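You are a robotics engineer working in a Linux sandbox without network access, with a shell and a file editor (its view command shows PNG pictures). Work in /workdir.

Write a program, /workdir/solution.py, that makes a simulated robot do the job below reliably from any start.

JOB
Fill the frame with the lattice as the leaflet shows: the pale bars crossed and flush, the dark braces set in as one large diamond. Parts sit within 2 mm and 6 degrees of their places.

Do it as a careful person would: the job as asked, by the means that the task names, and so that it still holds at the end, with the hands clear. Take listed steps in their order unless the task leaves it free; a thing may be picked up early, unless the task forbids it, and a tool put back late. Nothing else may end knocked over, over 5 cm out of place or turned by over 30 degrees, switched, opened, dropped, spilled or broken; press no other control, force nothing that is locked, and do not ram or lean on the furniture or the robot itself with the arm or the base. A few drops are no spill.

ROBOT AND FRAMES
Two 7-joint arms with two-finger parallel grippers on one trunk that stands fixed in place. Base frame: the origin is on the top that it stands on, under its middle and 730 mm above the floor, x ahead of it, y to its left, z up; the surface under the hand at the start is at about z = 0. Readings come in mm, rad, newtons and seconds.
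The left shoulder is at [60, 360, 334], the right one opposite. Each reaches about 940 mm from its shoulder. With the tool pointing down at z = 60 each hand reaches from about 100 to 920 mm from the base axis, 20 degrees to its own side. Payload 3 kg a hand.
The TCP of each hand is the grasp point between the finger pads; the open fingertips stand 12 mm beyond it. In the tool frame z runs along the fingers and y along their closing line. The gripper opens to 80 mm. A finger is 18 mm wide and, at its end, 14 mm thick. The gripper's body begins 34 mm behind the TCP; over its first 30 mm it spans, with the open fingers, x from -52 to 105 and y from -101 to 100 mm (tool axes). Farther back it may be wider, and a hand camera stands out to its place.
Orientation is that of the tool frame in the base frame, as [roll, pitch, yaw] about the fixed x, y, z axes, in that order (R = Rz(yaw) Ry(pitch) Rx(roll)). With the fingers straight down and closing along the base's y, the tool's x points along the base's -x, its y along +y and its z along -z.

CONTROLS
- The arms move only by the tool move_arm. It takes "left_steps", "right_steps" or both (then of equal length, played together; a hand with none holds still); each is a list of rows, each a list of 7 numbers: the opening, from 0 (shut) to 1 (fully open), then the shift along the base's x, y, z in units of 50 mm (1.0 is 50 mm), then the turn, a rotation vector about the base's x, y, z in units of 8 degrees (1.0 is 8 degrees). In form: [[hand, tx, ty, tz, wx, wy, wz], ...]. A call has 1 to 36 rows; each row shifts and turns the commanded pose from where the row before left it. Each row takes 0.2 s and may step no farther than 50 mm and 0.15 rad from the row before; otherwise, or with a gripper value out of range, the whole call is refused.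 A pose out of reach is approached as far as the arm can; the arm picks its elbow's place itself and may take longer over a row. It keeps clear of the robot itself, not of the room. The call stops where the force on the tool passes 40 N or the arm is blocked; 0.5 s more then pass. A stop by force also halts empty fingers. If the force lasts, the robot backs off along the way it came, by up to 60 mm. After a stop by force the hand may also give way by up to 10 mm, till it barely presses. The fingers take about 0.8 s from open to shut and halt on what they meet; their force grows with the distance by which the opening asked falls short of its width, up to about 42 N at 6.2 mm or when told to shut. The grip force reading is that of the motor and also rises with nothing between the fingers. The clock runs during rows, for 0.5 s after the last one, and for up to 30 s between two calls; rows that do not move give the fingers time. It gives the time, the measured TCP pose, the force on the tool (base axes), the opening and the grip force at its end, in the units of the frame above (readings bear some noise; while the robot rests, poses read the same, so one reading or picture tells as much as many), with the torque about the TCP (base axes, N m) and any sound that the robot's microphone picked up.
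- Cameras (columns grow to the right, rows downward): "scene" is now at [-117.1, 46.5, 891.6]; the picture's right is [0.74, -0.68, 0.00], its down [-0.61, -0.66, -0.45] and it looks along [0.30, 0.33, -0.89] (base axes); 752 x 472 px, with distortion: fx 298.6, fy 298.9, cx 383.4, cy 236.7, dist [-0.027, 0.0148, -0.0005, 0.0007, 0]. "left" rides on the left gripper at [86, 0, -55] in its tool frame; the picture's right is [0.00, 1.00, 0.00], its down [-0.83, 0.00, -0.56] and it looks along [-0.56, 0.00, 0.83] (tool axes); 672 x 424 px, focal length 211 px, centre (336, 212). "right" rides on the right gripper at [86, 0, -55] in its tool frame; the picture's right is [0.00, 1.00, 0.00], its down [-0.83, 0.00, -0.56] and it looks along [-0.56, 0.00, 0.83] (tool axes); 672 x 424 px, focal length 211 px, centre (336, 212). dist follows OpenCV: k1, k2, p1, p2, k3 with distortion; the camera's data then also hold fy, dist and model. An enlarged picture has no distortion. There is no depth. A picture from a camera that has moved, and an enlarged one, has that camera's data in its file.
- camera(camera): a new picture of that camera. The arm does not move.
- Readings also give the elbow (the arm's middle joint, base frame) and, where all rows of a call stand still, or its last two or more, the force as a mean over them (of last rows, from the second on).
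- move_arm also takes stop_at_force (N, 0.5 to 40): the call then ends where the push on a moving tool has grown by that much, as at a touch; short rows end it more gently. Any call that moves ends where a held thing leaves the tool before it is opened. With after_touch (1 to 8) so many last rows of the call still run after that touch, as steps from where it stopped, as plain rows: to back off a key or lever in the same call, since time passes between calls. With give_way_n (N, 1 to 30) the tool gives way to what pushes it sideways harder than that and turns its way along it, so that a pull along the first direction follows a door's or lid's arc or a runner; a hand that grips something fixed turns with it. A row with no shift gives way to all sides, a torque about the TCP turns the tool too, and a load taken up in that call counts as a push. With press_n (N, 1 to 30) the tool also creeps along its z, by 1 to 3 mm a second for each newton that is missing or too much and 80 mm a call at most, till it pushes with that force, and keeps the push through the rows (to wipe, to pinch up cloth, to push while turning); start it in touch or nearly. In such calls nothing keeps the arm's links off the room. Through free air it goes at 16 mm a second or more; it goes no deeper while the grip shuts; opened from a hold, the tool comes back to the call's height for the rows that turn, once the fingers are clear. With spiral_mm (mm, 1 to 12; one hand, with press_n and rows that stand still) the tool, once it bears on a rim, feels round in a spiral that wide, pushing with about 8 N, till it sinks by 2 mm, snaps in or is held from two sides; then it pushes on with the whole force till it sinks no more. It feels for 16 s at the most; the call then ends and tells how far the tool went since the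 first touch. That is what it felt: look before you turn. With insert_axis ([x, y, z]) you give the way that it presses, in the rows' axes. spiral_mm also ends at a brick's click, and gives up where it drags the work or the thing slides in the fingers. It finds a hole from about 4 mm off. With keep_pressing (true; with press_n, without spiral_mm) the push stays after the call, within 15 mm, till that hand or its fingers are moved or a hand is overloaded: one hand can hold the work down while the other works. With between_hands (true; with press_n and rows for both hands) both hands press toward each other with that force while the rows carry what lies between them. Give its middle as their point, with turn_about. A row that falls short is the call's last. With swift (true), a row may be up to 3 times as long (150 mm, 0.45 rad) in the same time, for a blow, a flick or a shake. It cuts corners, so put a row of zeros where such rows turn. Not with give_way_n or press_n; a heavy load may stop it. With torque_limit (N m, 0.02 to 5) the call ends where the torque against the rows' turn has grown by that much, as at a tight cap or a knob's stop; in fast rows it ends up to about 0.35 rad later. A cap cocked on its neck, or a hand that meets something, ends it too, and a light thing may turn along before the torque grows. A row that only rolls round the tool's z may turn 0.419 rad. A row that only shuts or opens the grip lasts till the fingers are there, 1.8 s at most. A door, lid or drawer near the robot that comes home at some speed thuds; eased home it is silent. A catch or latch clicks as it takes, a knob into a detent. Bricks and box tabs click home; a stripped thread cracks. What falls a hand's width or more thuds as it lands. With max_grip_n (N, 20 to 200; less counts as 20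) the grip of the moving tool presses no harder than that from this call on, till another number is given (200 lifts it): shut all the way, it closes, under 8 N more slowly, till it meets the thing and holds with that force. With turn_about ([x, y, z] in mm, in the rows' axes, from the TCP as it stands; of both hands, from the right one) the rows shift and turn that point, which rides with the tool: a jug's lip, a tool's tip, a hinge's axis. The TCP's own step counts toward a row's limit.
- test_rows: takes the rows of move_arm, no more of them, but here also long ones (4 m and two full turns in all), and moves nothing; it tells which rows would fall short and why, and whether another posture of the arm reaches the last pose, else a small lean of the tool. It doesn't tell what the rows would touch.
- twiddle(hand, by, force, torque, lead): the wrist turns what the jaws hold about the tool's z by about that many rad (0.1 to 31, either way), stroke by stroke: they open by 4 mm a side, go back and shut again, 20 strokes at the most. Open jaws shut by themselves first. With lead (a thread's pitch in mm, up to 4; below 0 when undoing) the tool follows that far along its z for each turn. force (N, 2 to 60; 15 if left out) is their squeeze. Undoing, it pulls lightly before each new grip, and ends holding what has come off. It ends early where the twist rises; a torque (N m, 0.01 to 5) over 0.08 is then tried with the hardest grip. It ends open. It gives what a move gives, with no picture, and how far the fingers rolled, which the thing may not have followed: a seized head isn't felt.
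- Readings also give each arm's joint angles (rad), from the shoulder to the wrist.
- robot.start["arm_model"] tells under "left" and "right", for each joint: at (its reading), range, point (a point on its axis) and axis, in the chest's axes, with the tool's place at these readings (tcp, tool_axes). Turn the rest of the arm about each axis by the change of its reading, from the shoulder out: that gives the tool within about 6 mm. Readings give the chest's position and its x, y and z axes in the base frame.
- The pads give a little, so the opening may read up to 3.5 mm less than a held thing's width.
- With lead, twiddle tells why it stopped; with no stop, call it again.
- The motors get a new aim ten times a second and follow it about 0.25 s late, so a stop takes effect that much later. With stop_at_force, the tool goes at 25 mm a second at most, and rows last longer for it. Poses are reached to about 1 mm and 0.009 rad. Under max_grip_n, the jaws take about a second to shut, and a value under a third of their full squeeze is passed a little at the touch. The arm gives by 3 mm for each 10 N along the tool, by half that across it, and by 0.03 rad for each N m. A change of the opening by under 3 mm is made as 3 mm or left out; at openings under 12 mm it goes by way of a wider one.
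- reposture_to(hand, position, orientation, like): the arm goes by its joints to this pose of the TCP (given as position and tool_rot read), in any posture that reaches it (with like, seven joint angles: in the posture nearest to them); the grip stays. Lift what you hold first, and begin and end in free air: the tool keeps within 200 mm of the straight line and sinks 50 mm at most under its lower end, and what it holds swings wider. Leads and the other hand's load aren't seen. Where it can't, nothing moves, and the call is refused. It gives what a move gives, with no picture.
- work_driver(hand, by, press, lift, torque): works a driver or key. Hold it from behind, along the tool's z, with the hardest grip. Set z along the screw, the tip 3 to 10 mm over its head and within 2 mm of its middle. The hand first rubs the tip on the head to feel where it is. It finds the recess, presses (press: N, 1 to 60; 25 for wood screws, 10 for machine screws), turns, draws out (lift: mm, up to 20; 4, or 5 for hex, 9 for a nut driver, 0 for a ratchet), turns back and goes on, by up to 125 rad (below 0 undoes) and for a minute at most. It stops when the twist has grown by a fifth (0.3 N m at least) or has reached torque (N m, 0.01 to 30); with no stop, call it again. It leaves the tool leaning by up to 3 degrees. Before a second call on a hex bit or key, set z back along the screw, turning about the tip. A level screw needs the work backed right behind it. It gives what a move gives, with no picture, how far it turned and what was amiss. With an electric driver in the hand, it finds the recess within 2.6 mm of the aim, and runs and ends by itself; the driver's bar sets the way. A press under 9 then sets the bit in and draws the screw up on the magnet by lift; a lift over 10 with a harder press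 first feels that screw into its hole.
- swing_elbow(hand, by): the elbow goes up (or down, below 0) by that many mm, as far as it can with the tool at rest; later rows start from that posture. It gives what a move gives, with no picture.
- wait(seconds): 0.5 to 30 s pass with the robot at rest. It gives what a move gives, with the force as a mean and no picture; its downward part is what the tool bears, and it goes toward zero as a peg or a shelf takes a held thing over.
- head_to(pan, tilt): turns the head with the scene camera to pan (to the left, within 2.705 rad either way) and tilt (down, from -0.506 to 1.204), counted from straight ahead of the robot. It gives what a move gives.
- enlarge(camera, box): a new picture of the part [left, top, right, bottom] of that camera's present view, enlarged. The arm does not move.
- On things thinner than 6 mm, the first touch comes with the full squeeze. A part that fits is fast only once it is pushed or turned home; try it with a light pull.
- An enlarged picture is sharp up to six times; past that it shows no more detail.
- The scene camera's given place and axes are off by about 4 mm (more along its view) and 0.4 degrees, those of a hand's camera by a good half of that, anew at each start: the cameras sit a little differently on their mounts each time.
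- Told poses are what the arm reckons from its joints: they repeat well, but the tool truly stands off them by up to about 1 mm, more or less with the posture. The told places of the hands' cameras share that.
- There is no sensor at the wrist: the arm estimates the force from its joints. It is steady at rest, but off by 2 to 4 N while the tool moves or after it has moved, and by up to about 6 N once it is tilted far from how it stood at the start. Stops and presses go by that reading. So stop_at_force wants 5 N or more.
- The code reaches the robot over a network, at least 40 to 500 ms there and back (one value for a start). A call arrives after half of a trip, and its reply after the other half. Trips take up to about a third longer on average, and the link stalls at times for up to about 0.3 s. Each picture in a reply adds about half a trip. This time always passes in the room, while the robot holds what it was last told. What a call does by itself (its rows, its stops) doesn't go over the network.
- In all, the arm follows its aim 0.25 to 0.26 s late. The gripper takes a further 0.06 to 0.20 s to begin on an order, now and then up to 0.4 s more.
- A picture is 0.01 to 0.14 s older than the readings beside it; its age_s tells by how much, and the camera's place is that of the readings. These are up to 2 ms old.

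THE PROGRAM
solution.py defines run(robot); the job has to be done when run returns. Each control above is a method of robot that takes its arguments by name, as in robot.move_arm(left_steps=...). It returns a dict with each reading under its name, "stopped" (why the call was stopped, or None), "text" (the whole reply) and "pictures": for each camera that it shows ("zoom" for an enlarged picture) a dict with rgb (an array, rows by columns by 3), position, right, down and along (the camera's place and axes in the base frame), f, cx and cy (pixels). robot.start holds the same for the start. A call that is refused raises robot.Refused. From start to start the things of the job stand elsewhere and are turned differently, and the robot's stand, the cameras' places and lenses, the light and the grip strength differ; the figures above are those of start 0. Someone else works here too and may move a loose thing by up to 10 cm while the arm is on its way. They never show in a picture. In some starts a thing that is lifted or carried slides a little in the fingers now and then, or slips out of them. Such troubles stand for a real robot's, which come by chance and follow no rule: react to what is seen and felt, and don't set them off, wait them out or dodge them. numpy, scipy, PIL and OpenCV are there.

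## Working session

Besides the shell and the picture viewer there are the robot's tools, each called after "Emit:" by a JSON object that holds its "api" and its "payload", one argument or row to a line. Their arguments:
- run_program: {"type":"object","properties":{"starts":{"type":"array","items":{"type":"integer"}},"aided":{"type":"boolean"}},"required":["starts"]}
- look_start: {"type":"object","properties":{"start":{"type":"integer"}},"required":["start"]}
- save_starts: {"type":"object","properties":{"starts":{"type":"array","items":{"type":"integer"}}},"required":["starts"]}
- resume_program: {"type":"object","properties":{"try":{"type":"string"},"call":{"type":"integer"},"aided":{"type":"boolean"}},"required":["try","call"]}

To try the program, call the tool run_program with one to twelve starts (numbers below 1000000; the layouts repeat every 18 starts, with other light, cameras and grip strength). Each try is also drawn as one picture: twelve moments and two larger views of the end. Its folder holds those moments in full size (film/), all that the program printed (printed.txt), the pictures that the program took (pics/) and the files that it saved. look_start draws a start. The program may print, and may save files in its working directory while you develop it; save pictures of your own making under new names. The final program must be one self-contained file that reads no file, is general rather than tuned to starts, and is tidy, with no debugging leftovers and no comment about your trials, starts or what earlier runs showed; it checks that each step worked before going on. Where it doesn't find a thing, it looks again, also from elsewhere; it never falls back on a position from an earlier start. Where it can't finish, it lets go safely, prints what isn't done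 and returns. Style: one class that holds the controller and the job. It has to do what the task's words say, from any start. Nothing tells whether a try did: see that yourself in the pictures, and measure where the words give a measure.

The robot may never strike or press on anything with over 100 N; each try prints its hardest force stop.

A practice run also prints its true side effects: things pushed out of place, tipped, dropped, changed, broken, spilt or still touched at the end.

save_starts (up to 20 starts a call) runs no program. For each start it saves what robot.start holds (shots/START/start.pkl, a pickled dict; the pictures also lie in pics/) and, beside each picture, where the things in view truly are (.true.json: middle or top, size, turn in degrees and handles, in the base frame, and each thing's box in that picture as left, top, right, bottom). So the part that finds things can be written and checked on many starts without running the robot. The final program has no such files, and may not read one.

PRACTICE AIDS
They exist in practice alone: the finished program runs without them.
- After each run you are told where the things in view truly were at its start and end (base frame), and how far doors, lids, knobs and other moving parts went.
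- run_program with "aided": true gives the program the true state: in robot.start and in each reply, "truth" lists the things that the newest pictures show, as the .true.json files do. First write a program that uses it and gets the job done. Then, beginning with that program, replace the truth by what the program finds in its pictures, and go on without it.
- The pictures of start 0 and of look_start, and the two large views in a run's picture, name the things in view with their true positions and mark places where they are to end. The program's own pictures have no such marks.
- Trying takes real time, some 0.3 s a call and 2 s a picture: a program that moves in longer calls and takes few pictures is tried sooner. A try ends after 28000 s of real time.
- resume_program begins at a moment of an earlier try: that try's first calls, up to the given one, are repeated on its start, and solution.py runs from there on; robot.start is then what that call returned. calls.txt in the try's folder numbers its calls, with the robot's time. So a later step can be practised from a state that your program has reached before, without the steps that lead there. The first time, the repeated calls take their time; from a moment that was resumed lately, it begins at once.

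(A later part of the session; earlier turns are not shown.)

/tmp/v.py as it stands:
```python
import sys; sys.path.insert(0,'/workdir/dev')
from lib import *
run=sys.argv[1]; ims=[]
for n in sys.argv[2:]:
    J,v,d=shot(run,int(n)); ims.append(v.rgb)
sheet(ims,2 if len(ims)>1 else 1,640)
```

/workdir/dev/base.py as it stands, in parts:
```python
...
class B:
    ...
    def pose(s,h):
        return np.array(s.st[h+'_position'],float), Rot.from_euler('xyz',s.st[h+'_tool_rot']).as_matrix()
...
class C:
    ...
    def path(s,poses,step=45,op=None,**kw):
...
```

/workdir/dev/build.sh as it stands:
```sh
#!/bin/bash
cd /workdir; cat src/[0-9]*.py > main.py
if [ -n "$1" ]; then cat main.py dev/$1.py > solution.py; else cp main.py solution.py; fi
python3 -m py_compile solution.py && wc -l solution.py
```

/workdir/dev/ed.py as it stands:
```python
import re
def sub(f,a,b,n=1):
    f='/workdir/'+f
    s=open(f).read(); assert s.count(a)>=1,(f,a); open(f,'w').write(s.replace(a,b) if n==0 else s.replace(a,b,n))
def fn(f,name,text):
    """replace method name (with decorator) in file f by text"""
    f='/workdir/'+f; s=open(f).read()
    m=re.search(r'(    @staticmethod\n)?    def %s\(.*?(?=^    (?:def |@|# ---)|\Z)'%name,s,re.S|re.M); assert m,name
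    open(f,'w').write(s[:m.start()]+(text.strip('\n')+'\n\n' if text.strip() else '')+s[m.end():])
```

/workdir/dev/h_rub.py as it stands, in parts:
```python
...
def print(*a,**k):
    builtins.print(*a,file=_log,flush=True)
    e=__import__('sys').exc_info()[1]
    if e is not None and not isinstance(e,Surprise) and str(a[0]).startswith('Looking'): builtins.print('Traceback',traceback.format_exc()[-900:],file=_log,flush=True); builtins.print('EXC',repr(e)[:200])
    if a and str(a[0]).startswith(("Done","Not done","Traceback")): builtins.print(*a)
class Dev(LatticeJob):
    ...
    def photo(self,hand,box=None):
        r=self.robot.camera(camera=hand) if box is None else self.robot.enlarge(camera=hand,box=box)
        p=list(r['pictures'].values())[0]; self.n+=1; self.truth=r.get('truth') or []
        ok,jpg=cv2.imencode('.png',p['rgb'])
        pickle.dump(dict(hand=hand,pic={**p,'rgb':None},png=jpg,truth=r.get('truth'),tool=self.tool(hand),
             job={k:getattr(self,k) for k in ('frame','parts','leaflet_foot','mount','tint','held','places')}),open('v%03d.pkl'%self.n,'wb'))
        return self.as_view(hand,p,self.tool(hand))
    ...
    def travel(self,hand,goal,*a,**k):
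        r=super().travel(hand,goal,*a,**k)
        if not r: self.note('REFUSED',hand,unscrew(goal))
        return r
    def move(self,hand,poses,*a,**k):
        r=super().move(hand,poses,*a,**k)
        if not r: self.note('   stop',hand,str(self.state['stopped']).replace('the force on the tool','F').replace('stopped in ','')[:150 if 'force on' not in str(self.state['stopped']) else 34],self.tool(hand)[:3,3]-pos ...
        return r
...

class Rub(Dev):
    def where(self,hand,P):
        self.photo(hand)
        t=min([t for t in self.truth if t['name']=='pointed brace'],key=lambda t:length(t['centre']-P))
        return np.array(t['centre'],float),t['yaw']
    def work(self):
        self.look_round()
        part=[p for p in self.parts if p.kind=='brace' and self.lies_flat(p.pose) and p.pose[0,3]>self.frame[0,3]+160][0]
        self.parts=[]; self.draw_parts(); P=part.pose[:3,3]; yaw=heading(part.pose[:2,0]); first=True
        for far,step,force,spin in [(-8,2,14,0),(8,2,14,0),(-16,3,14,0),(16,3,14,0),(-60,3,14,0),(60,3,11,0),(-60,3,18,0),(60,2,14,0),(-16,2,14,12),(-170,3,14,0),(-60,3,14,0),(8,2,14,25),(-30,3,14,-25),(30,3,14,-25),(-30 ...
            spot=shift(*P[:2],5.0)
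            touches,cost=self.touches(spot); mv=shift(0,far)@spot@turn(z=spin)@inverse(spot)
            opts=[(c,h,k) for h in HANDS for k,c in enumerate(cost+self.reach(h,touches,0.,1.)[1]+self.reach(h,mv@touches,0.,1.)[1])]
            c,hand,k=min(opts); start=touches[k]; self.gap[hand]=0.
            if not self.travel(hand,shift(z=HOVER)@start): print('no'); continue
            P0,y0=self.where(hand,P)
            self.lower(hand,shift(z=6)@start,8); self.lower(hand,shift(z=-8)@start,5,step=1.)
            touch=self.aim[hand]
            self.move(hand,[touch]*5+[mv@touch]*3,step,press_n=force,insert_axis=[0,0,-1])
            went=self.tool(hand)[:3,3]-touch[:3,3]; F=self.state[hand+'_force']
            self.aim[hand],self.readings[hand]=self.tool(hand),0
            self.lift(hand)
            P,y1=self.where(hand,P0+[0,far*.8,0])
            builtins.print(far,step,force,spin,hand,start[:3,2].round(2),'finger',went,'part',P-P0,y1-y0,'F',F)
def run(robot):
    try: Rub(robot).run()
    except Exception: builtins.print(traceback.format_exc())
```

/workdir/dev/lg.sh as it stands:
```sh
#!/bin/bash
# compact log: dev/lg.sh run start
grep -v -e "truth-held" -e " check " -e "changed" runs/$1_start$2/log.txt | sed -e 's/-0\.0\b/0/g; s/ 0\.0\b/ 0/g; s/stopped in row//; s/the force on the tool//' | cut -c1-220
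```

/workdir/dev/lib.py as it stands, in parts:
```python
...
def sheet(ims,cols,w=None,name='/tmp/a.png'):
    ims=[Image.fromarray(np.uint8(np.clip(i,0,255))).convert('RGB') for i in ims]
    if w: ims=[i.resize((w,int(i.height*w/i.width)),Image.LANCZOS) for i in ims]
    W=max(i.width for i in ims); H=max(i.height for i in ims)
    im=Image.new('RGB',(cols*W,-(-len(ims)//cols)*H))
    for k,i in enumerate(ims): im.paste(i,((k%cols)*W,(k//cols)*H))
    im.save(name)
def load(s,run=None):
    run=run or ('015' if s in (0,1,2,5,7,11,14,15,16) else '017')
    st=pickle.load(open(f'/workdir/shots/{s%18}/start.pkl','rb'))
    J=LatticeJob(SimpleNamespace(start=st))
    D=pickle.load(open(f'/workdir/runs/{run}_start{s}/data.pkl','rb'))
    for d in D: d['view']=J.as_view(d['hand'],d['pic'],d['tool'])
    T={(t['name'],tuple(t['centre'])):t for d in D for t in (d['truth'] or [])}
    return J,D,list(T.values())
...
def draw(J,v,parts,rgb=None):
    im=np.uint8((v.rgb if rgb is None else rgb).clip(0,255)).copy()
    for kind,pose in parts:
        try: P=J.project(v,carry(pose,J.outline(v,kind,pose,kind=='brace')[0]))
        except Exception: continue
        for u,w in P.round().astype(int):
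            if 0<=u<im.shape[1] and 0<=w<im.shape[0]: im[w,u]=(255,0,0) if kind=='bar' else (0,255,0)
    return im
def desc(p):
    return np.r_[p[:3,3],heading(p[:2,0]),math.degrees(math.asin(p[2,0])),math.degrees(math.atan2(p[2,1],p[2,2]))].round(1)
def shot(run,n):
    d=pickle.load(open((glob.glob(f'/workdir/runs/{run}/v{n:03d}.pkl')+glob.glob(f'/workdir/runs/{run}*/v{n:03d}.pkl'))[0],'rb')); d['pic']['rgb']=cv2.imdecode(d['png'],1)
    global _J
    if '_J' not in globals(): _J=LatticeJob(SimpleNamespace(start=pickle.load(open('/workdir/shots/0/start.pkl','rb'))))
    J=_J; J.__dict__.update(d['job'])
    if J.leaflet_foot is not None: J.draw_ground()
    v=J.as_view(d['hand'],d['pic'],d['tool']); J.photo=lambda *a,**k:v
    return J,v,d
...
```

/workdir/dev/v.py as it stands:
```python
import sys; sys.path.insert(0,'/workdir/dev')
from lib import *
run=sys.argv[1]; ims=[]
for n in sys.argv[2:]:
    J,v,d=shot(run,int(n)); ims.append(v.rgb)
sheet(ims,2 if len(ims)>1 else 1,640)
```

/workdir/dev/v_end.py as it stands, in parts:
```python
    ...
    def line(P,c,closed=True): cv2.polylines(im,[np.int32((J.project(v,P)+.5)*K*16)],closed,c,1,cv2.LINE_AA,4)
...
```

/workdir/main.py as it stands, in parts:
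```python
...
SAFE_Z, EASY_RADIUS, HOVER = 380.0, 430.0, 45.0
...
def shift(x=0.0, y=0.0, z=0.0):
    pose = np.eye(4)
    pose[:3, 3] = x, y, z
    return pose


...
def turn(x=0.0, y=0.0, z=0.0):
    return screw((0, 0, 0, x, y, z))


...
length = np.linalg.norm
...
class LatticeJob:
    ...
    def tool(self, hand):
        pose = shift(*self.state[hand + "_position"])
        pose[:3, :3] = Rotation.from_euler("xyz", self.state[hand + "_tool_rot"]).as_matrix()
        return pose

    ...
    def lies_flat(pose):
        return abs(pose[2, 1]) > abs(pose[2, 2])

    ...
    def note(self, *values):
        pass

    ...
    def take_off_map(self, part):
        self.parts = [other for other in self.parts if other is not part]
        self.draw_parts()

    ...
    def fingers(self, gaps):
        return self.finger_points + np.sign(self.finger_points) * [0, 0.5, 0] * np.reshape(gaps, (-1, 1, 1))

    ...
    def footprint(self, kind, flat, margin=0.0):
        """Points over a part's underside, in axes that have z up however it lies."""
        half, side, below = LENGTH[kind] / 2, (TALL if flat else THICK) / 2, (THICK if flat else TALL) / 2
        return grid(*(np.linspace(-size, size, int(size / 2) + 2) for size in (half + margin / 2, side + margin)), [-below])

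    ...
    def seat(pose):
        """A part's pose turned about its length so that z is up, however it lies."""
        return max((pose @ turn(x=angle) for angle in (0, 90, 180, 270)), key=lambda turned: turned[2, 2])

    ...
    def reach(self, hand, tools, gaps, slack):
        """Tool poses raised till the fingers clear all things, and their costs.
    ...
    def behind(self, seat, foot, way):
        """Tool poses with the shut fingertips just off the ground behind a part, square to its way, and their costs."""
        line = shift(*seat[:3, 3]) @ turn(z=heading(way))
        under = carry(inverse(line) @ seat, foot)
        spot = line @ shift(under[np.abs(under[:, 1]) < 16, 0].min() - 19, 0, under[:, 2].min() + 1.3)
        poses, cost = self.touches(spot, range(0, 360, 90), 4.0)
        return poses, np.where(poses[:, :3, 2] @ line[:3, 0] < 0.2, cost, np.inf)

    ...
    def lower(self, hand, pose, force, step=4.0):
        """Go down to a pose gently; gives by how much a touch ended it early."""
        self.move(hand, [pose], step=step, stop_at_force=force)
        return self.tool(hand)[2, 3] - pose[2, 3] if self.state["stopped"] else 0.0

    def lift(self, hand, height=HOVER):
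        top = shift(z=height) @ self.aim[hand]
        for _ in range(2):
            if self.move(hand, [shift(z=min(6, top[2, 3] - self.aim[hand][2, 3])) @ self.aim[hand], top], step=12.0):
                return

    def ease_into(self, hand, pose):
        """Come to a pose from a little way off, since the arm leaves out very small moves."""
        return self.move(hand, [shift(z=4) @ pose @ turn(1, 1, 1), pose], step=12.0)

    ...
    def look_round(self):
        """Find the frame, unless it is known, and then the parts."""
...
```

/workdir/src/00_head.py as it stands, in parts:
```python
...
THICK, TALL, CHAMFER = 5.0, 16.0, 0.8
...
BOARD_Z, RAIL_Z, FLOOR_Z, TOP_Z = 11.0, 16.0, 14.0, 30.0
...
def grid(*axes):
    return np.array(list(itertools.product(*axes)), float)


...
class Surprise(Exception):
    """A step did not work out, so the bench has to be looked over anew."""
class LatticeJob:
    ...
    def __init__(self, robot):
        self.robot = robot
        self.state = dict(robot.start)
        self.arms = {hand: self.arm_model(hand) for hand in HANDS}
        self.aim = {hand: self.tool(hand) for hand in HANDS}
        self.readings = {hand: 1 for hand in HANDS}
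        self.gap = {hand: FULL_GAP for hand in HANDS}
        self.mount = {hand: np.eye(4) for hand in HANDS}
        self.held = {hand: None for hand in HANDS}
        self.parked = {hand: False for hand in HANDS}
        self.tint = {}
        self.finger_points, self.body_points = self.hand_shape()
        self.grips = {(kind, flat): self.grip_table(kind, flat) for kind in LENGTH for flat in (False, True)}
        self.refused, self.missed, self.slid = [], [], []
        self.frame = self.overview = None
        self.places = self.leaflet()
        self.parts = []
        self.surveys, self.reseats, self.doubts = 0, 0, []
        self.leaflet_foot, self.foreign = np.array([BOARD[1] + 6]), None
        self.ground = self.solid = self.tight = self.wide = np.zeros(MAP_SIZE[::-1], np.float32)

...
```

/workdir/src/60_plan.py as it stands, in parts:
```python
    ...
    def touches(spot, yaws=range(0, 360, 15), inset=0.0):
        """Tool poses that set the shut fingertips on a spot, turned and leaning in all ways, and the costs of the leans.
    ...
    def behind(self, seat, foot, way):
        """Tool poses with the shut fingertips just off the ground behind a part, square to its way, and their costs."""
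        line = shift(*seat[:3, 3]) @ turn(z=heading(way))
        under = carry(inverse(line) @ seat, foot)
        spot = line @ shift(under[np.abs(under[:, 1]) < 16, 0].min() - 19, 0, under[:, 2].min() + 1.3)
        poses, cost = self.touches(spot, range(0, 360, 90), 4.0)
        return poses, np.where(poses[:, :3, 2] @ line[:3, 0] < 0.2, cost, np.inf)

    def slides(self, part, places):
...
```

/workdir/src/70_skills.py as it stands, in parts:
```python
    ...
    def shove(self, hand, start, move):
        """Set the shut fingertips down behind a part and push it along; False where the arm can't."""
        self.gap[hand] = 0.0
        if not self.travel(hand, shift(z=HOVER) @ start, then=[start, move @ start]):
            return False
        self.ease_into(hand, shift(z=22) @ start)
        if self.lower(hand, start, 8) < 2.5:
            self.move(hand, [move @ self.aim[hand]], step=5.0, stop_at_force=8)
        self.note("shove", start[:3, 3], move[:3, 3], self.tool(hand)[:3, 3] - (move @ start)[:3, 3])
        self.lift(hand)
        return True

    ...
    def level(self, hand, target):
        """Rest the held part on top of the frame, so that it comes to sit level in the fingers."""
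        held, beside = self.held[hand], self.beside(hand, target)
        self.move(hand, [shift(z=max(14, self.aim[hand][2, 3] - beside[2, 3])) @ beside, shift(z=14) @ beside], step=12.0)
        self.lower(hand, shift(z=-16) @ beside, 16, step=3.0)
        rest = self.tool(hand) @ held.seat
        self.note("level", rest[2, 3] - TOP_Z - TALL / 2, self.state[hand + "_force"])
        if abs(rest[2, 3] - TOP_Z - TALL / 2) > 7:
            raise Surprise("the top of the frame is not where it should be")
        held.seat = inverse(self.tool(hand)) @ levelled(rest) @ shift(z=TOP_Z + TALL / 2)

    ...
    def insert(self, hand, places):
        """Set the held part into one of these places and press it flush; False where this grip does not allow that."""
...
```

```bash
cd /workdir; for s in 121 139 157 117 135 153; do echo == $s; dev/lg.sh 042 $s | grep -e shove -e " rub " -e Looking -e "plan None" -e " stop " -e "plan.* 2\.[0-9] " -e lost -e REFUSED -e hand_over | grep -v "plan None" | cut -c1-140; done
```

```text
== 121
 318 #23 hand_over left right
 994 #45 shove [483.2 415.8 15.5] [0.2 -230.0 0] [-1.0 205.1 -0.2]
1050 #55 shove [483.5 395.6 15.5] [0.2 -230.0 0] [0.0 193.7 0.4]
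1108 #65 shove [484.6 266.2 15.5] [0 17.0 0] [-0.2 0.1 0.3]
1165 #75 shove [484.4 277.7 15.5] [0 17.0 0] [0.1 -0.2 -0.1]
1221 #85 shove [484.1 385.5 15.5] [0.2 -230.0 0] [-0.1 202.8 -0.3]
1278 #95 shove [483.3 362.4 15.5] [0.2 -230.0 0] [-0.1 189.3 1.0]
1336 #105 shove [484.6 330.9 15.5] [0.2 -230.0 0] [-0.4 186.3 0.1]
1393 #115 shove [484.5 292.6 15.5] [0.2 -230.0 0] [0.4 213.9 0.8]
1457 #125 shove [485.0 282.0 15.5] [0.2 -230.0 0] [-0.2 167.2 1.7]
1519 #135 shove [487.1 236.0 15.5] [0.2 -170.0 0] [0 141.8 0.2]
1584 #145 shove [485.2 213.9 15.5] [0.2 -170.0 0] [-0.3 128.8 0.4]
1630 #155 plan (left brace [486.2 135.7 2.5 80.1 48.8 48.8] 513 68.01)
1647 #156 hand_over left left
1688 #157 hand_over left right
== 139
 333 #23 hand_over left right
 372 #24    stop right None [5.2 -7.3 0.2] (-1.30 0.70 -0.40)
 844 #39 REFUSED right [273.2 421.8 68.2 -158.3 -65.6 -25.1]
1043 #45 shove [483.1 415.6 15.5] [0.1 -230.0 0] [0.4 192.7 0.8]
1101 #55 shove [483.7 286.2 15.5] [0 17.0 0] [0.3 -0.3 0.1]
1161 #65 shove [484.2 296.6 15.5] [0 17.0 0] [0.3 0.1 -0.4]
1226 #75 shove [481.5 307.6 16.2] [0 17.0 0] [-0.4 0.2 1.1]
1280 #85 shove [484.1 318.4 15.5] [0 17.0 0] [0.1 0.2 -1.1]
1334 #95 shove [481.2 329.4 16.2] [0 17.0 0] [0.1 -0.2 -0.3]
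1399 #105    stop left row 4 (left hand): F passed its li [-0.6 135.0 -0.1] (-2.50 1.90 -0.70)
1399 #105 rub 0.41 [-0.6 135.0 -0.1] (-2.50 1.90 -0.70)
1455 #115 shove [483.0 261.0 16.2] [0 17.0 0] [0.0 -0.3 -1.1]
1517 #125    stop left row 34 (left hand): F passed its l [0.2 155.0 -0.1] (-2.70 0.90 -0.50)
1517 #125 rub 0.41 [0.2 155.0 -0.1] (-2.70 0.90 -0.50)
1521 #125    stop left None [9.2 -2.4 -206.4] (0.00 3.00 -0.20)
1578 #135 shove [492.4 302.6 16.2] [-9.7 -49.0 0] [-0.4 0.5 0.4]
1621 #145 plan (left brace [480.1 212.1 2.5 71.6 65.6 65.6] 191 72.77)
1634 #146 hand_over left left
1680 #147 hand_over left right
== 157
 327 #23 hand_over left right
 822 #39 REFUSED right [274.2 422.2 68.2 -158.2 -65.7 -25.1]
1012 #45 shove [483.0 415.7 15.5] [0.5 -230.0 0] [-0.6 204.1 0.4]
1069 #55 shove [483.8 297.7 15.5] [0 17.0 0] [0.0 -0.4 -0.3]
1136 #65 shove [484.1 308.7 15.5] [0 17.0 0] [0.5 0.3 0.4]
1192 #75 shove [483.9 320.3 15.5] [0 17.0 0] [0.1 0 0.1]
1249 #85 shove [483.8 331.7 15.5] [0 17.0 0] [0.1 -0.1 -0.4]
1322 #95    stop left row 32 (left hand): F passed its l [0.2 54.3 -0.1] (0.70 3.40 3.20)
1322 #95 rub 0.41 [0.2 54.3 -0.1] (0.70 3.40 3.20)
1380 #105 shove [483.7 277.3 15.5] [0.5 -230.0 0] [-0.5 213.0 0.5]
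1441 #115 shove [484.0 263.2 15.5] [0.5 -230.0 0] [-0.6 197.0 0.3]
1508 #125 shove [484.0 232.1 15.5] [0.4 -170.0 0] [-0.2 54.0 0.4]
1554 #135 plan (left brace [484.6 80.9 2.5 81.3 45.7 45.7] 438 67.07)
1568 #136 plan (left brace [485.0 81.6 2.5 81.2 46.0 46.1] 230 69.67)
1576 #137 hand_over left left
1617 #138 hand_over left right
== 117
 259 #21    stop left row 9 (left hand): the arm was blocked (arm near the robot's body); the commanded pose is now the measured one [61.2 -
Looking again: the left arm was held up on its way.
 260 #21    stop left None [0.3 -0.4 -38.8] (-0.50 0.40 -1.30)
 261 #21    stop left None [0.5 -0.2 -37.7] (-0.20 0.90 -1.30)
 262 #21    stop left None [-120.0 -121.5 -305.9] (0.20 1.00 -0.80)
 326 #29 REFUSED left [184.5 569.6 63.4 -37.5 166.0 3.3]
 329 #29 REFUSED left [184.5 569.6 63.4 -37.5 166.0 3.3]
 332 #29 REFUSED left [183.5 571.1 63.4 -58.9 160.0 5.2]
 334 #29 REFUSED left [183.5 571.1 63.4 -58.9 160.0 5.2]
Looking again: no bar is within reach.
 416 #37 rub 0.30 [0 -1.6 -2.8] (0.10 -2.20 10.40)
 494 #47 REFUSED left [186.0 579.1 63.2 -127.3 -117.0 -11.2]
 503 #47    stop left row 8 (left hand): F passed its li [-0.5 0.3 8.7] (1.40 -1.00 1.10)
 507 #47 rub 0.67 [0.1 -0.8 -2.4] (1.70 -2.20 7.50)
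 552 #57 plan (left bar [164.7 542.1 2.4 -71.5 -65.6 65.6] 1115 47.34)
 611 #58 hand_over left right
== 135
 287 #21 rub 0.42 [2.7 -0.3 -0.5] (6.20 -1.70 10.90)
 293 #21    stop left None [-49.2 -108.9 -197.2] (-1.00 -2.20 -1.40)
 411 #32 hand_over left right
 554 #36    stop left row 7 (left hand): F passed its li [-0.1 -0.3 10.6] (-0.30 -0.10 -0.50)
== 153
Looking again: the top of the frame is not where it should be.
 227 #27    stop right row 11 (right hand): F passed its  [0.5 2.0 8.6] (0.80 0.20 1.60)
Looking again: the top of the frame is not where it should be.
 482 #40 rub -0.01 [0.8 0.5 -0.2] (6.50 0.90 11.10)
 487 #40    stop left None [-51.6 -109.8 -196.9] (-3.10 -1.90 -2.30)
 532 #50 plan (left bar [160.4 527.0 2.7 -71.3 -66.0 66.0] 1100 47.92)
 586 #51 hand_over left right
Looking again: the top of the frame is not where it should be.
```

```bash
cd /workdir && grep -n "" runs/042_start121/calls.txt | sed -n '1,5p' | cut -c1-300; awk '$0 ~ / 99[0-9]\.[0-9]| 10[45][0-9]\./' runs/042_start121/calls.txt | cut -c1-260 | head -30; echo; dev/lg.sh 042 153 | grep -B7 -A3 "top of the frame" | cut -c1-150
```

```text
1:1 1.9 s move_arm
2:2 4.7 s reposture_to
3:3 7.1 s move_arm
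4:4 9.8 s reposture_to
5:5 13.4 s reposture_to
544 990.0 s move_arm
545 991.8 s move_arm
546 993.8 s move_arm
547 995.4 s move_arm
548 995.5 s test_rows
549 999.2 s move_arm
550 999.3 s enlarge
551 999.4 s test_rows
583 1042.4 s reposture_to
584 1042.4 s test_rows
585 1045.1 s move_arm
586 1046.2 s move_arm
587 1048.0 s move_arm
588 1050.5 s move_arm
589 1052.1 s move_arm
590 1052.2 s test_rows
591 1055.8 s move_arm
592 1055.9 s enlarge
593 1056.1 s test_rows

  86 #17 frame [-1.5 0.9 0 -0.2 -0.2 0.4]
  86 #17 survey (6 8) [343.5 249.7 0 0 0 -0.2]
  86 #17 plan (left bar [333.4 519.8 19.1 0 0 89.9] 305 2.12)
 119 #18 look bar [0.8 0.1 0 0 0 0.2] 0.88
 132 #18 level -8.61 (-1.20 -1.60 -1.70)
Looking again: the top of the frame is not where it should be.
 143 #18 set_down left [343.0 99.7 19.0]
 178 #26 frame [-1.4 0.7 0.3 0 -0.1 0.3]
 178 #26 survey (6 8) [343.5 249.7 0 0 0 -0.2]
 178 #26 plan (right bar [341.9 99.9 19.1 0 0 0.4] 10 2.11)
 213 #27 look bar [0.9 -0.7 0 0 0 -0.2] 0.86
 227 #27    stop right row 11 (right hand): F passed its  [0.5 2.0 8.6] (0.80 0.20 1.60)
 227 #27 level -7.28 (0.80 0.20 1.60)
Looking again: the top of the frame is not where it should be.
 238 #27 set_down right [168.0 100.2 8.0]
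 272 #35 frame [-1.2 0.9 0.1 -0.2 0 0.3]
 272 #35 survey (6 8) [343.5 249.7 0 0 0 -0.2]
--
 617 #53 measure [0.6 0.1 0.1 0.1 -0.2 0] [-0.2 0.4 0 -0.1 0 -0.1] 0.80 1.00
 622 #53 insert 0.44 [-0.3 0.1 -0.4 0.3 0 0] (0.10 -0.40 2.50) 0.00
 644 #53 press 0.50 -0.60 right 2.97 [297.0 179.1] [273.8 151.9]
 666 #53 press -0.10 -0.20 right 4.91 [297.4 320.5] [274.4 347.9]
 666 #53 plan (left bar [417.2 519.1 19.1 127.3 127.3 0] 305 1.44)
 678 #54 look bar [1.4 0.1 0 0 0 -0.1] 0.97
 692 #54 level -7.33 (-1.70 0.10 -1.40)
Looking again: the top of the frame is not where it should be.
 702 #54 set_down left [368.0 99.6 19.0]
 738 #62 frame [-0.9 0.6 0.1 0 0 0.2]
 738 #62 survey (3 8) [343.5 249.7 0 0 0 -0.2]
```

```bash
cd /workdir && dev/lg.sh 042 117 | sed -n 14,48p | cut -c1-200; python3 dev/v.py 042_start121 52 53 62 63 92 93
```

```text
 205 #21 insert 0.20 [0.1 0.3 -0.3 0 0.1 -0.2] (0.40 1.80 1.70) 0.00
 227 #21 press 0.00 -0.18 left 2.98 [345.0 184.8] [368.1 157.5]
 246 #21 press -0.20 0.01 left 4.49 [339.6 323.0] [362.6 350.3]
 246 #21 plan None
 259 #21    stop left row 9 (left hand): the arm was blocked (arm near the robot's body); the commanded pose is now the measured one [61.2 -29.1 1.6] (-0.10 1.80 0.30)
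Looking again: the left arm was held up on its way.
 260 #21    stop left None [0.3 -0.4 -38.8] (-0.50 0.40 -1.30)
 261 #21    stop left None [0.5 -0.2 -37.7] (-0.20 0.90 -1.30)
 262 #21    stop left None [-120.0 -121.5 -305.9] (0.20 1.00 -0.80)
 297 #29 frame [1.8 1.2 0.3 -0.1 0.1 -0.4]
 297 #29 survey (4 8) [344.9 250.0 0 0 0 -0.3]
 297 #29 plan None
 326 #29 REFUSED left [184.5 569.6 63.4 -37.5 166.0 3.3]
 329 #29 REFUSED left [184.5 569.6 63.4 -37.5 166.0 3.3]
 332 #29 REFUSED left [183.5 571.1 63.4 -58.9 160.0 5.2]
 334 #29 REFUSED left [183.5 571.1 63.4 -58.9 160.0 5.2]
Looking again: no bar is within reach.
 369 #37 frame [-0.4 -0.3 0 -0.2 0.1 -0.2]
 369 #37 survey (4 8) [344.9 250.0 0 0 0 -0.3]
 369 #37 plan None
 416 #37 rub 0.30 [0 -1.6 -2.8] (0.10 -2.20 10.40)
 459 #47 frame [-0.2 -0.3 0.2 -0.1 0 -0.1]
 459 #47 survey (4 8) [344.9 250.0 0 0 0 -0.3]
 459 #47 plan None
 494 #47 REFUSED left [186.0 579.1 63.2 -127.3 -117.0 -11.2]
 503 #47    stop left row 8 (left hand): F passed its li [-0.5 0.3 8.7] (1.40 -1.00 1.10)
 507 #47 rub 0.67 [0.1 -0.8 -2.4] (1.70 -2.20 7.50)
 552 #57 frame [-0.2 -0.1 0.1 -0.3 0.1 -0.1]
 552 #57 survey (4 8) [344.9 250.0 0 0 0 -0.3]
 552 #57 plan (left bar [164.7 542.1 2.4 -71.5 -65.6 65.6] 1115 47.34)
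 581 #58 look bar [-2.4 0 0.3 0 0.1 0] 0.91
 611 #58 hand_over left right
 626 #58 set_down right [318.6 0.2 19.0]
 626 #58 plan (right bar [318.6 0.2 19.0 0 0 180.0] 125 1.90)
 629 #59 look bar [0.9 -0.3 0 0 0 -0.1] 0.86
```

View /tmp/a.png

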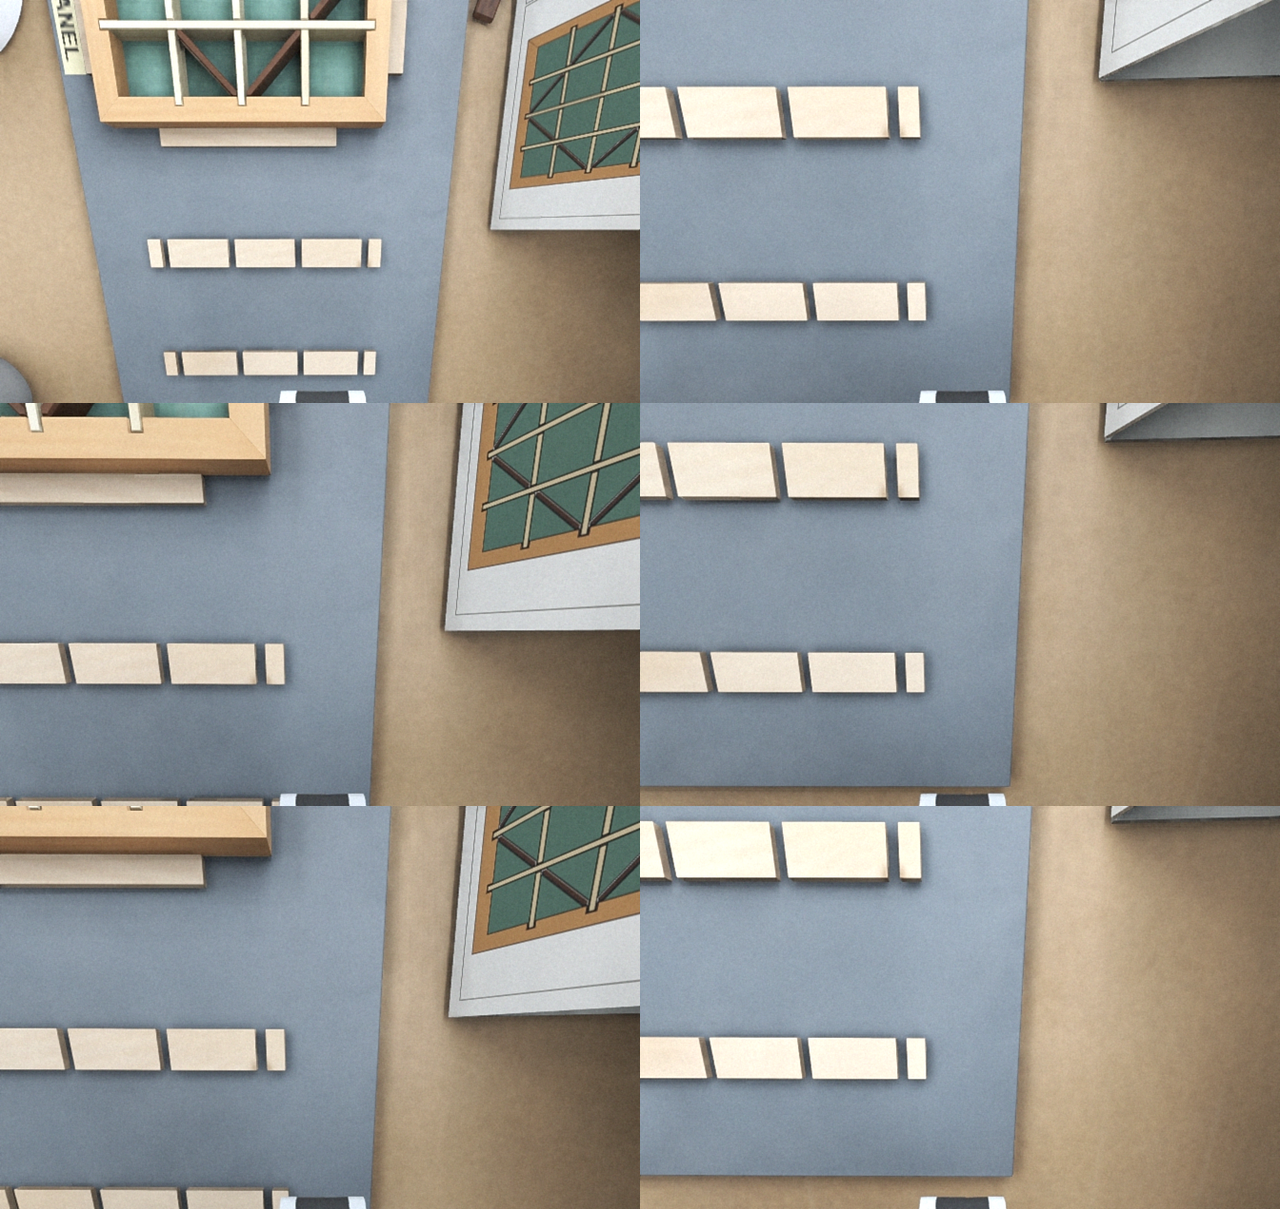

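```bash
cd /workdir && for d in runs/025_start* runs/039_start* runs/042_start*; do echo -n "${d#runs/} "; awk '$3=="level"{printf "%.0f ", $4}' $d/log.txt | sed 's/-0 /0 /g'; echo; done; python3 - <<'E'
base=open('/workdir/dev/h_log.py').read().split('def run(robot)')[0]
open('/workdir/dev/h_rub.py','w').write(base+'''
class Rub(Dev):
    def where(self,hand,P):
        self.photo(hand)
        t=min([t for t in self.truth if t['name']=='pointed brace' and t['centre'][2]<6],key=lambda t:length(t['centre']-P))
        return np.array(t['centre'],float),t['yaw'],t['tilt']
    def work(self):
        self.look_round()
        part=[p for p in self.parts if p.kind=='brace' and self.lies_flat(p.pose) and p.pose[0,3]>self.frame[0,3]+160][0]
        self.take_off_map(part); P=part.pose[:3,3]; pose=part.pose; hand='left'
        for far,step,up,force in [(-70,5,0,8),(70,5,1,8),(-70,5,1.5,8),(70,2,0,8),(-70,5,0,15),(70,5,0,15),(-70,5,0,0),(70,10,0,0),(-70,10,1,0)]:
            way=np.array([0,far,0.]); starts,cost=self.behind(self.seat(pose),self.footprint('brace',True),way)
            for sh in (0,.5,1): cost=cost+self.reach(hand,shift(*way*sh)@starts,0.,.7)[1]
            if cost.min()==np.inf: builtins.print('none',P); continue
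            start=shift(z=up)@starts[cost.argmin()]; self.gap[hand]=0.
            if not self.travel(hand,shift(z=HOVER)@start): print('no'); continue
            P0,y0,_=self.where(hand,P)
            self.ease_into(hand,shift(z=22)@start); e=self.lower(hand,start,8); F0=self.state[hand+'_force']
            self.move(hand,[shift(*way)@self.aim[hand]],step=step,**({'stop_at_force':force} if force else {}))
            went=self.tool(hand)[:3,3]-start[:3,3]; F=self.state[hand+'_force']; st=self.state['text'][:230] if self.state['stopped'] else ''
            self.lift(hand)
            P,y1,tl=self.where(hand,P0+[0,far*.6,0]); pose=shift(*P[:2],2.5)@turn(z=y1)@turn(x=90)
            builtins.print(far,step,up,force,'e',e,'finger',went,'part',P-P0,y1,'F',F0,F,repr(st))
def run(robot):
    try: Rub(robot).run()
    except Exception: builtins.print(traceback.format_exc())
''')
E
dev/build.sh h_rub
```

```text
025_start100 0 0 -1 1 0 2 0 0 0 0 0 0 0 0 
025_start101 0 0 0 0 0 0 0 0 0 0 0 0 0 0 
025_start102 -1 0 -1 0 0 0 0 0 0 0 0 0 -1 0 
025_start103 0 0 0 0 0 0 0 -1 1 0 0 0 0 0 
025_start104 0 0 0 0 0 0 0 0 0 0 0 -1 0 0 
025_start105 6 -1 -1 -1 0 0 0 0 1 0 -1 0 0 0 
025_start106 0 0 0 -1 0 0 0 0 0 0 0 0 0 0 
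025_start107 0 0 0 0 0 0 0 0 0 0 0 0 -1 0 
025_start108 0 0 0 0 1 0 -1 0 0 -1 0 0 0 0 -1 
025_start109 0 0 1 0 0 0 0 0 0 -1 1 0 1 0 0 0 
025_start110 0 -1 0 0 0 0 1 0 0 0 0 0 0 0 
025_start111 0 -1 2 0 0 7 0 0 0 0 0 0 -1 0 0 0 
039_start112 -1 0 0 -1 0 0 0 0 0 0 0 -2 0 0 -1 
039_start113 0 0 0 0 0 0 0 0 0 0 -1 -1 -1 0 
039_start114 0 0 0 0 0 0 0 0 0 -1 0 0 -1 0 
039_start115 0 -1 -1 -1 0 0 0 -1 0 0 -1 0 -1 -1 0 0 
039_start116 0 0 0 0 0 0 0 0 0 0 0 0 -1 0 
039_start117 0 0 0 0 -1 0 0 0 0 0 0 0 0 0 
039_start118 0 0 -1 0 -1 0 0 0 0 0 0 0 0 0 
039_start119 0 0 0 0 0 0 0 0 0 0 0 0 0 0 
039_start120 0 0 0 0 0 0 0 0 0 0 0 -1 0 0 
039_start121 0 0 0 0 0 0 0 -1 0 0 0 0 0 0 
039_start122 0 0 0 0 0 0 0 0 0 0 0 0 0 0 
039_start123 0 0 -1 0 0 0 0 0 0 0 -1 0 0 0 
042_start117 0 0 0 0 0 0 0 0 0 0 0 0 -1 0 
042_start121 0 0 0 0 0 -1 0 0 0 0 0 0 0 0 
042_start135 0 0 0 0 0 0 0 0 0 0 0 0 -1 0 
042_start139 -1 0 0 0 0 7 0 0 0 -1 0 0 0 0 
042_start153 -9 -7 -1 -1 -5 -1 -7 -1 -1 0 -1 -1 0 0 0 0 -4 -1 
042_start157 0 0 0 0 -1 0 0 0 0 -1 -1 0 0 0 
1690 solution.py
```

Emit:
{"api": "run_program", "payload": {
  "starts": [121,157],
  "aided": true
}}

```text
start 121: the program ran to its end; ended at 199 s after 137 calls; force stops 0; side effects: none; picture: runs/043_start121/film.png
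truly, at the start (base frame, mm): notched bar middle [242.0, 620.0, 19.0], turned -90.0 degrees; notched bar middle [284.0, 620.0, 19.0], turned -90.0 degrees; notched bar middle [326.0, 620.0, 19.0], turned -90.0 degrees; notched bar middle [368.0, 620.0, 19.0], turned -90.0 degrees; notched bar middle [410.0, 620.0, 19.0], turned -90.0 degrees; pointed brace middle [429.0, 67.0, 19.0], turned -45.0 degrees; pointed brace middle [482.0, 367.0, 3.0], turned -107.0 degrees; pointed brace middle [445.0, 176.0, 19.0], turned 23.0 degrees; pointed brace middle [308.0, 212.0, 19.0], turned 164.0 degrees; pointed brace middle [151.0, 12.0, 19.0], turned -146.0 degrees; pointed brace middle [185.0, 116.0, 19.0], turned 176.0 degrees; pointed brace middle [166.0, 79.0, 19.0], turned 148.0 degrees; pointed brace middle [288.0, 80.0, 19.0], turned 143.0 degrees; lattice panel leaflet middle [593.0, 377.0, 133.0], turned -89.0 degrees; lattice frame middle [293.0, 350.0, 20.0], turned -90.0 degrees; lattice panel parts board middle [305.0, 350.0, 8.0], turned -90.0 degrees
truly, at the end (base frame, mm): notched bar middle [129.0, 574.0, 10.0], turned -65.0 degrees; notched bar middle [242.0, 620.0, 19.0], turned -90.0 degrees; notched bar middle [284.0, 620.0, 19.0], turned -90.0 degrees; notched bar middle [326.0, 620.0, 19.0], turned -90.0 degrees; notched bar middle [368.0, 620.0, 19.0], turned -90.0 degrees; notched bar middle [410.0, 620.0, 19.0], turned -90.0 degrees; pointed brace middle [429.0, 67.0, 19.0], turned -45.0 degrees; pointed brace middle [474.0, 314.0, 3.0], turned -90.0 degrees; pointed brace middle [445.0, 176.0, 19.0], turned 23.0 degrees; pointed brace middle [308.0, 212.0, 19.0], turned 164.0 degrees; pointed brace middle [151.0, 12.0, 19.0], turned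 -146.0 degrees; pointed brace middle [185.0, 116.0, 19.0], turned 176.0 degrees; pointed brace middle [166.0, 79.0, 19.0], turned 148.0 degrees; pointed brace middle [288.0, 80.0, 19.0], turned 143.0 degrees
-70 5 0 8 e 0.0 finger [ -0.2 -41.1   0.6] part [  0. -36.   0.] -108.0 F [1.5, 1.4, 0.6] [2.0, 1.3, -0.1] 'time: 110.7\nleft_position: [483.2, 374.8, 16.1]\nleft_tool_rot: [-3.14, 0.316, -3.138]\nleft_force: [2.0, 1.3, -0.1]\nleft_moment: [0.03, 0.09, 0.08]\nleft_finger_gap: 0.0\nleft_grip_force: 21.6\nleft_joint angles: [0.29, 0.499, -0.152,'
70 5 1 8 e 0.0 finger [ 0.6 30.4  1.2] part [ 1. 26.  0.] -109.0 F [2.2, 0.2, 0.1] [0.7, 0.7, 1.0] 'time: 119.5\nleft_position: [483.5, 312.8, 17.7]\nleft_tool_rot: [3.142, 0.316, -3.141]\nleft_force: [0.7, 0.7, 1.0]\nleft_moment: [0.07, 0.09, 0.01]\nleft_finger_gap: 0.0\nleft_grip_force: 22.5\nleft_joint angles: [0.527, 0.52, -0.222, '
-70 5 1.5 8 e 0.0 finger [ -0.5 -46.9   1.1] part [ -1. -33.   0.] -109.0 F [2.5, 0.3, 0.4] [0.8, 0.1, 1.5] 'time: 128.8\nleft_position: [483.4, 358.7, 18.1]\nleft_tool_rot: [3.138, 0.309, -3.138]\nleft_force: [0.8, 0.1, 1.5]\nleft_moment: [0.15, 0.0, 0.0]\nleft_finger_gap: 0.0\nleft_grip_force: 21.7\nleft_joint angles: [0.339, 0.501, -0.155, 2'
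70 2 0 8 e 0.0 finger [ 0.1 70.1 -0.6] part [ 0. 65.  0.] -109.0 F [1.5, 0.7, -0.6] [1.7, 0.4, -0.3] ''
-70 5 0 15 e 0.0 finger [  0.2 -69.8   1.4] part [  0. -60.   0.] -109.0 F [1.4, -1.0, 1.4] [2.2, 4.0, 5.1] ''
70 5 0 15 e 0.0 finger [ 0.4 69.8 -0.5] part [-11.  47.   0.] -96.0 F [1.7, 0.3, 1.0] [1.4, -0.3, -0.2] ''
-70 5 0 0 e 0.0 finger [ -0.2 -69.7  -0.8] part [  2. -64.   0.] -90.0 F [1.3, 1.3, 0.5] [0.8, 1.3, -0.7] ''
70 10 0 0 e 0.0 finger [ 0.  70.  -0.6] part [ 1. 66.  0.] -90.0 F [0.6, 0.3, 1.3] [1.9, 0.9, 0.3] ''
-70 10 1 0 e 0.0 finger [  0.6 -69.5  -0.9] part [  0. -64.   0.] -90.0 F [1.5, 0.3, -0.2] [0.4, 0.9, 0.5] ''
Not done: 6 bars and 8 braces are not in.

start 157: the program ran to its end; ended at 136 s after 73 calls; force stops 0; side effects: none; picture: runs/043_start157/film.png
truly, at the start (base frame, mm): notched bar middle [242.0, 620.0, 19.0], turned -90.0 degrees; notched bar middle [284.0, 620.0, 19.0], turned -90.0 degrees; notched bar middle [326.0, 620.0, 19.0], turned -90.0 degrees; notched bar middle [368.0, 620.0, 19.0], turned -90.0 degrees; notched bar middle [410.0, 620.0, 19.0], turned -90.0 degrees; pointed brace middle [429.0, 67.0, 19.0], turned -45.0 degrees; pointed brace middle [482.0, 367.0, 3.0], turned -107.0 degrees; pointed brace middle [445.0, 176.0, 19.0], turned 23.0 degrees; pointed brace middle [308.0, 212.0, 19.0], turned 164.0 degrees; pointed brace middle [151.0, 12.0, 19.0], turned -146.0 degrees; pointed brace middle [185.0, 116.0, 19.0], turned 176.0 degrees; pointed brace middle [166.0, 79.0, 19.0], turned 148.0 degrees; pointed brace middle [288.0, 80.0, 19.0], turned 143.0 degrees; lattice panel leaflet middle [593.0, 377.0, 133.0], turned -89.0 degrees; lattice frame middle [293.0, 350.0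, 20.0], turned -90.0 degrees; lattice panel parts board middle [305.0, 350.0, 8.0], turned -90.0 degrees
truly, at the end (base frame, mm): notched bar middle [129.0, 574.0, 10.0], turned -65.0 degrees; notched bar middle [242.0, 620.0, 19.0], turned -90.0 degrees; notched bar middle [284.0, 620.0, 19.0], turned -90.0 degrees; notched bar middle [326.0, 620.0, 19.0], turned -90.0 degrees; notched bar middle [368.0, 620.0, 19.0], turned -90.0 degrees; notched bar middle [410.0, 620.0, 19.0], turned -90.0 degrees; pointed brace middle [429.0, 67.0, 19.0], turned -45.0 degrees; pointed brace middle [483.0, 382.0, 3.0], turned -107.0 degrees; pointed brace middle [445.0, 176.0, 19.0], turned 23.0 degrees; pointed brace middle [308.0, 212.0, 19.0], turned 164.0 degrees; pointed brace middle [151.0, 12.0, 19.0], turned -146.0 degrees; pointed brace middle [185.0, 116.0, 19.0], turned 176.0 degrees; pointed brace middle [166.0, 79.0, 19.0], turned 148.0 degrees; pointed brace middle [288.0, 80.0, 19.0], turned 143.0 degrees
none [482.5 367.2   2.5]
70 5 1 8 e 0.0 finger [-0.3 18.1  0.4] part [ 1. 15.  0.] -107.0 F [-0.9, 1.3, 1.4] [0.0, 2.2, 2.7] 'time: 126.7\nleft_position: [483.1, 336.7, 16.9]\nleft_tool_rot: [-3.14, 0.316, -3.14]\nleft_force: [0.0, 2.2, 2.7]\nleft_moment: [-0.2, 0.07, 0.02]\nleft_finger_gap: 0.0\nleft_grip_force: 18.0\nleft_joint angles: [-0.426, 0.604, 0.632, '
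none [483. 382.   3.]
none [483. 382.   3.]
none [483. 382.   3.]
none [483. 382.   3.]
none [483. 382.   3.]
none [483. 382.   3.]
none [483. 382.   3.]
Not done: 6 bars and 8 braces are not in.
```

```bash
cd /workdir && python3 - <<'E'
import sys; sys.path.insert(0,'/workdir/dev')
from ed import *
sub('src/70_skills.py',"""        if self.lower(hand, start, 8) < 2.5:
            self.move(hand, [move @ self.aim[hand]], step=5.0, stop_at_force=8)
""","""        for _ in range(3 if self.lower(hand, start, 8) < 2.5 else 0):
            if self.move(hand, [move @ start], step=2.0, stop_at_force=9) and not self.state["stopped"]:
                break
""")
sub('src/70_skills.py',"""            if self.move(hand, [move @ start], step=2.0, stop_at_force=9) and not self.state["stopped"]:""","""            if self.move(hand, [move @ start], step=2.0, stop_at_force=9):""")
sub('src/70_skills.py',"""        self.lower(hand, shift(z=-16) @ beside, 16, step=3.0)
        rest = self.tool(hand) @ held.seat
        self.note("level", rest[2, 3] - TOP_Z - TALL / 2, self.state[hand + "_force"])
        if abs(rest[2, 3] - TOP_Z - TALL / 2) > 7:
            raise Surprise("the top of the frame is not where it should be")
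""","""        self.lower(hand, shift(z=-16) @ beside, self.firmness, step=self.firmness / 5.4)
        rest = self.tool(hand) @ held.seat
        deeper = TOP_Z + TALL / 2 - rest[2, 3]
        self.note("level", -deeper, self.state[hand + "_force"], self.firmness)
        if deeper > 3:
            self.firmness = max(0.6 * self.firmness, 6.0)
        if not -7 < deeper < (7 if held.kind == "bar" else 4.5):
            raise Surprise(f"a {held.kind} has slid in the fingers, or the top of the frame is not there")
""")
sub('src/70_skills.py',"""so that it comes to sit level in the fingers.\"\"\"""","""so that it comes to sit level in the fingers.

        Should it slide deeper into them, the next one is rested less firmly.
        \"\"\"""")
sub('src/00_head.py',"        self.tint = {}\n","        self.tint, self.firmness = {}, 16.0\n")
sub('src/60_plan.py',"""        poses, cost = self.touches(spot, range(0, 360, 90), 4.0)
        return poses, np.where(poses[:, :3, 2] @ line[:3, 0] < 0.2, cost, np.inf)
""","""        poses, cost = self.touches(spot, grid([0], (0, -4, 4), [0]), range(0, 360, 90), 4.0)
        return poses, np.where(poses[:, :3, 2] @ line[:3, 0] < 0.2, cost, np.inf)
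""")
E
grep -n "touches(" src/*.py; python3 - <<'E'
import sys; sys.path.insert(0,'/workdir/dev')
from lib import *
for f in glob.glob('/workdir/shots/9/pics/*.true.json')+glob.glob('/workdir/shots/9/*.true.json'):
    for t in json.load(open(f)):
        if 'bar' in t['name'] and t['centre'][0]<240: print(f,t)
ims=[]
for run in ('042_start117','042_start135','042_start153'):
    J,v,d=shot(run,18)
    p=min([p for p in J.parts if p.kind=='bar'],key=lambda p:p.pose[0,3]); print(run,desc(p.pose),p.score)
    parts=list(J.parts)
    for n in range(10,18):
        J,v,d=shot(run,n)
        if abs(v.told[1,3]-560)<70 and len(ims)<4: ims.append(draw(J,v,[(q.kind,q.pose) for q in parts]))
sheet(ims,2,640)
E
```

```text
src/60_plan.py:194:    def touches(spot, yaws=range(0, 360, 15), inset=0.0):
src/60_plan.py:209:        poses, cost = self.touches(spot, grid([0], (0, -4, 4), [0]), range(0, 360, 90), 4.0)
src/60_plan.py:230:        tops, awkward = (np.concatenate(column) for column in zip(*(self.touches(seat @ shift(*spot)) for spot in spots)))
src/70_skills.py:144:            starts, cost = self.touches(shift(*spot))
src/70_skills.py:287:            touches, cost = self.touches(self.frame @ shift(*spot[:2], TOP_Z))Traceback (most recent call last):
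  File "<stdin>", line 5, in <module>
TypeError: string indices must be integers, not 'str'
```

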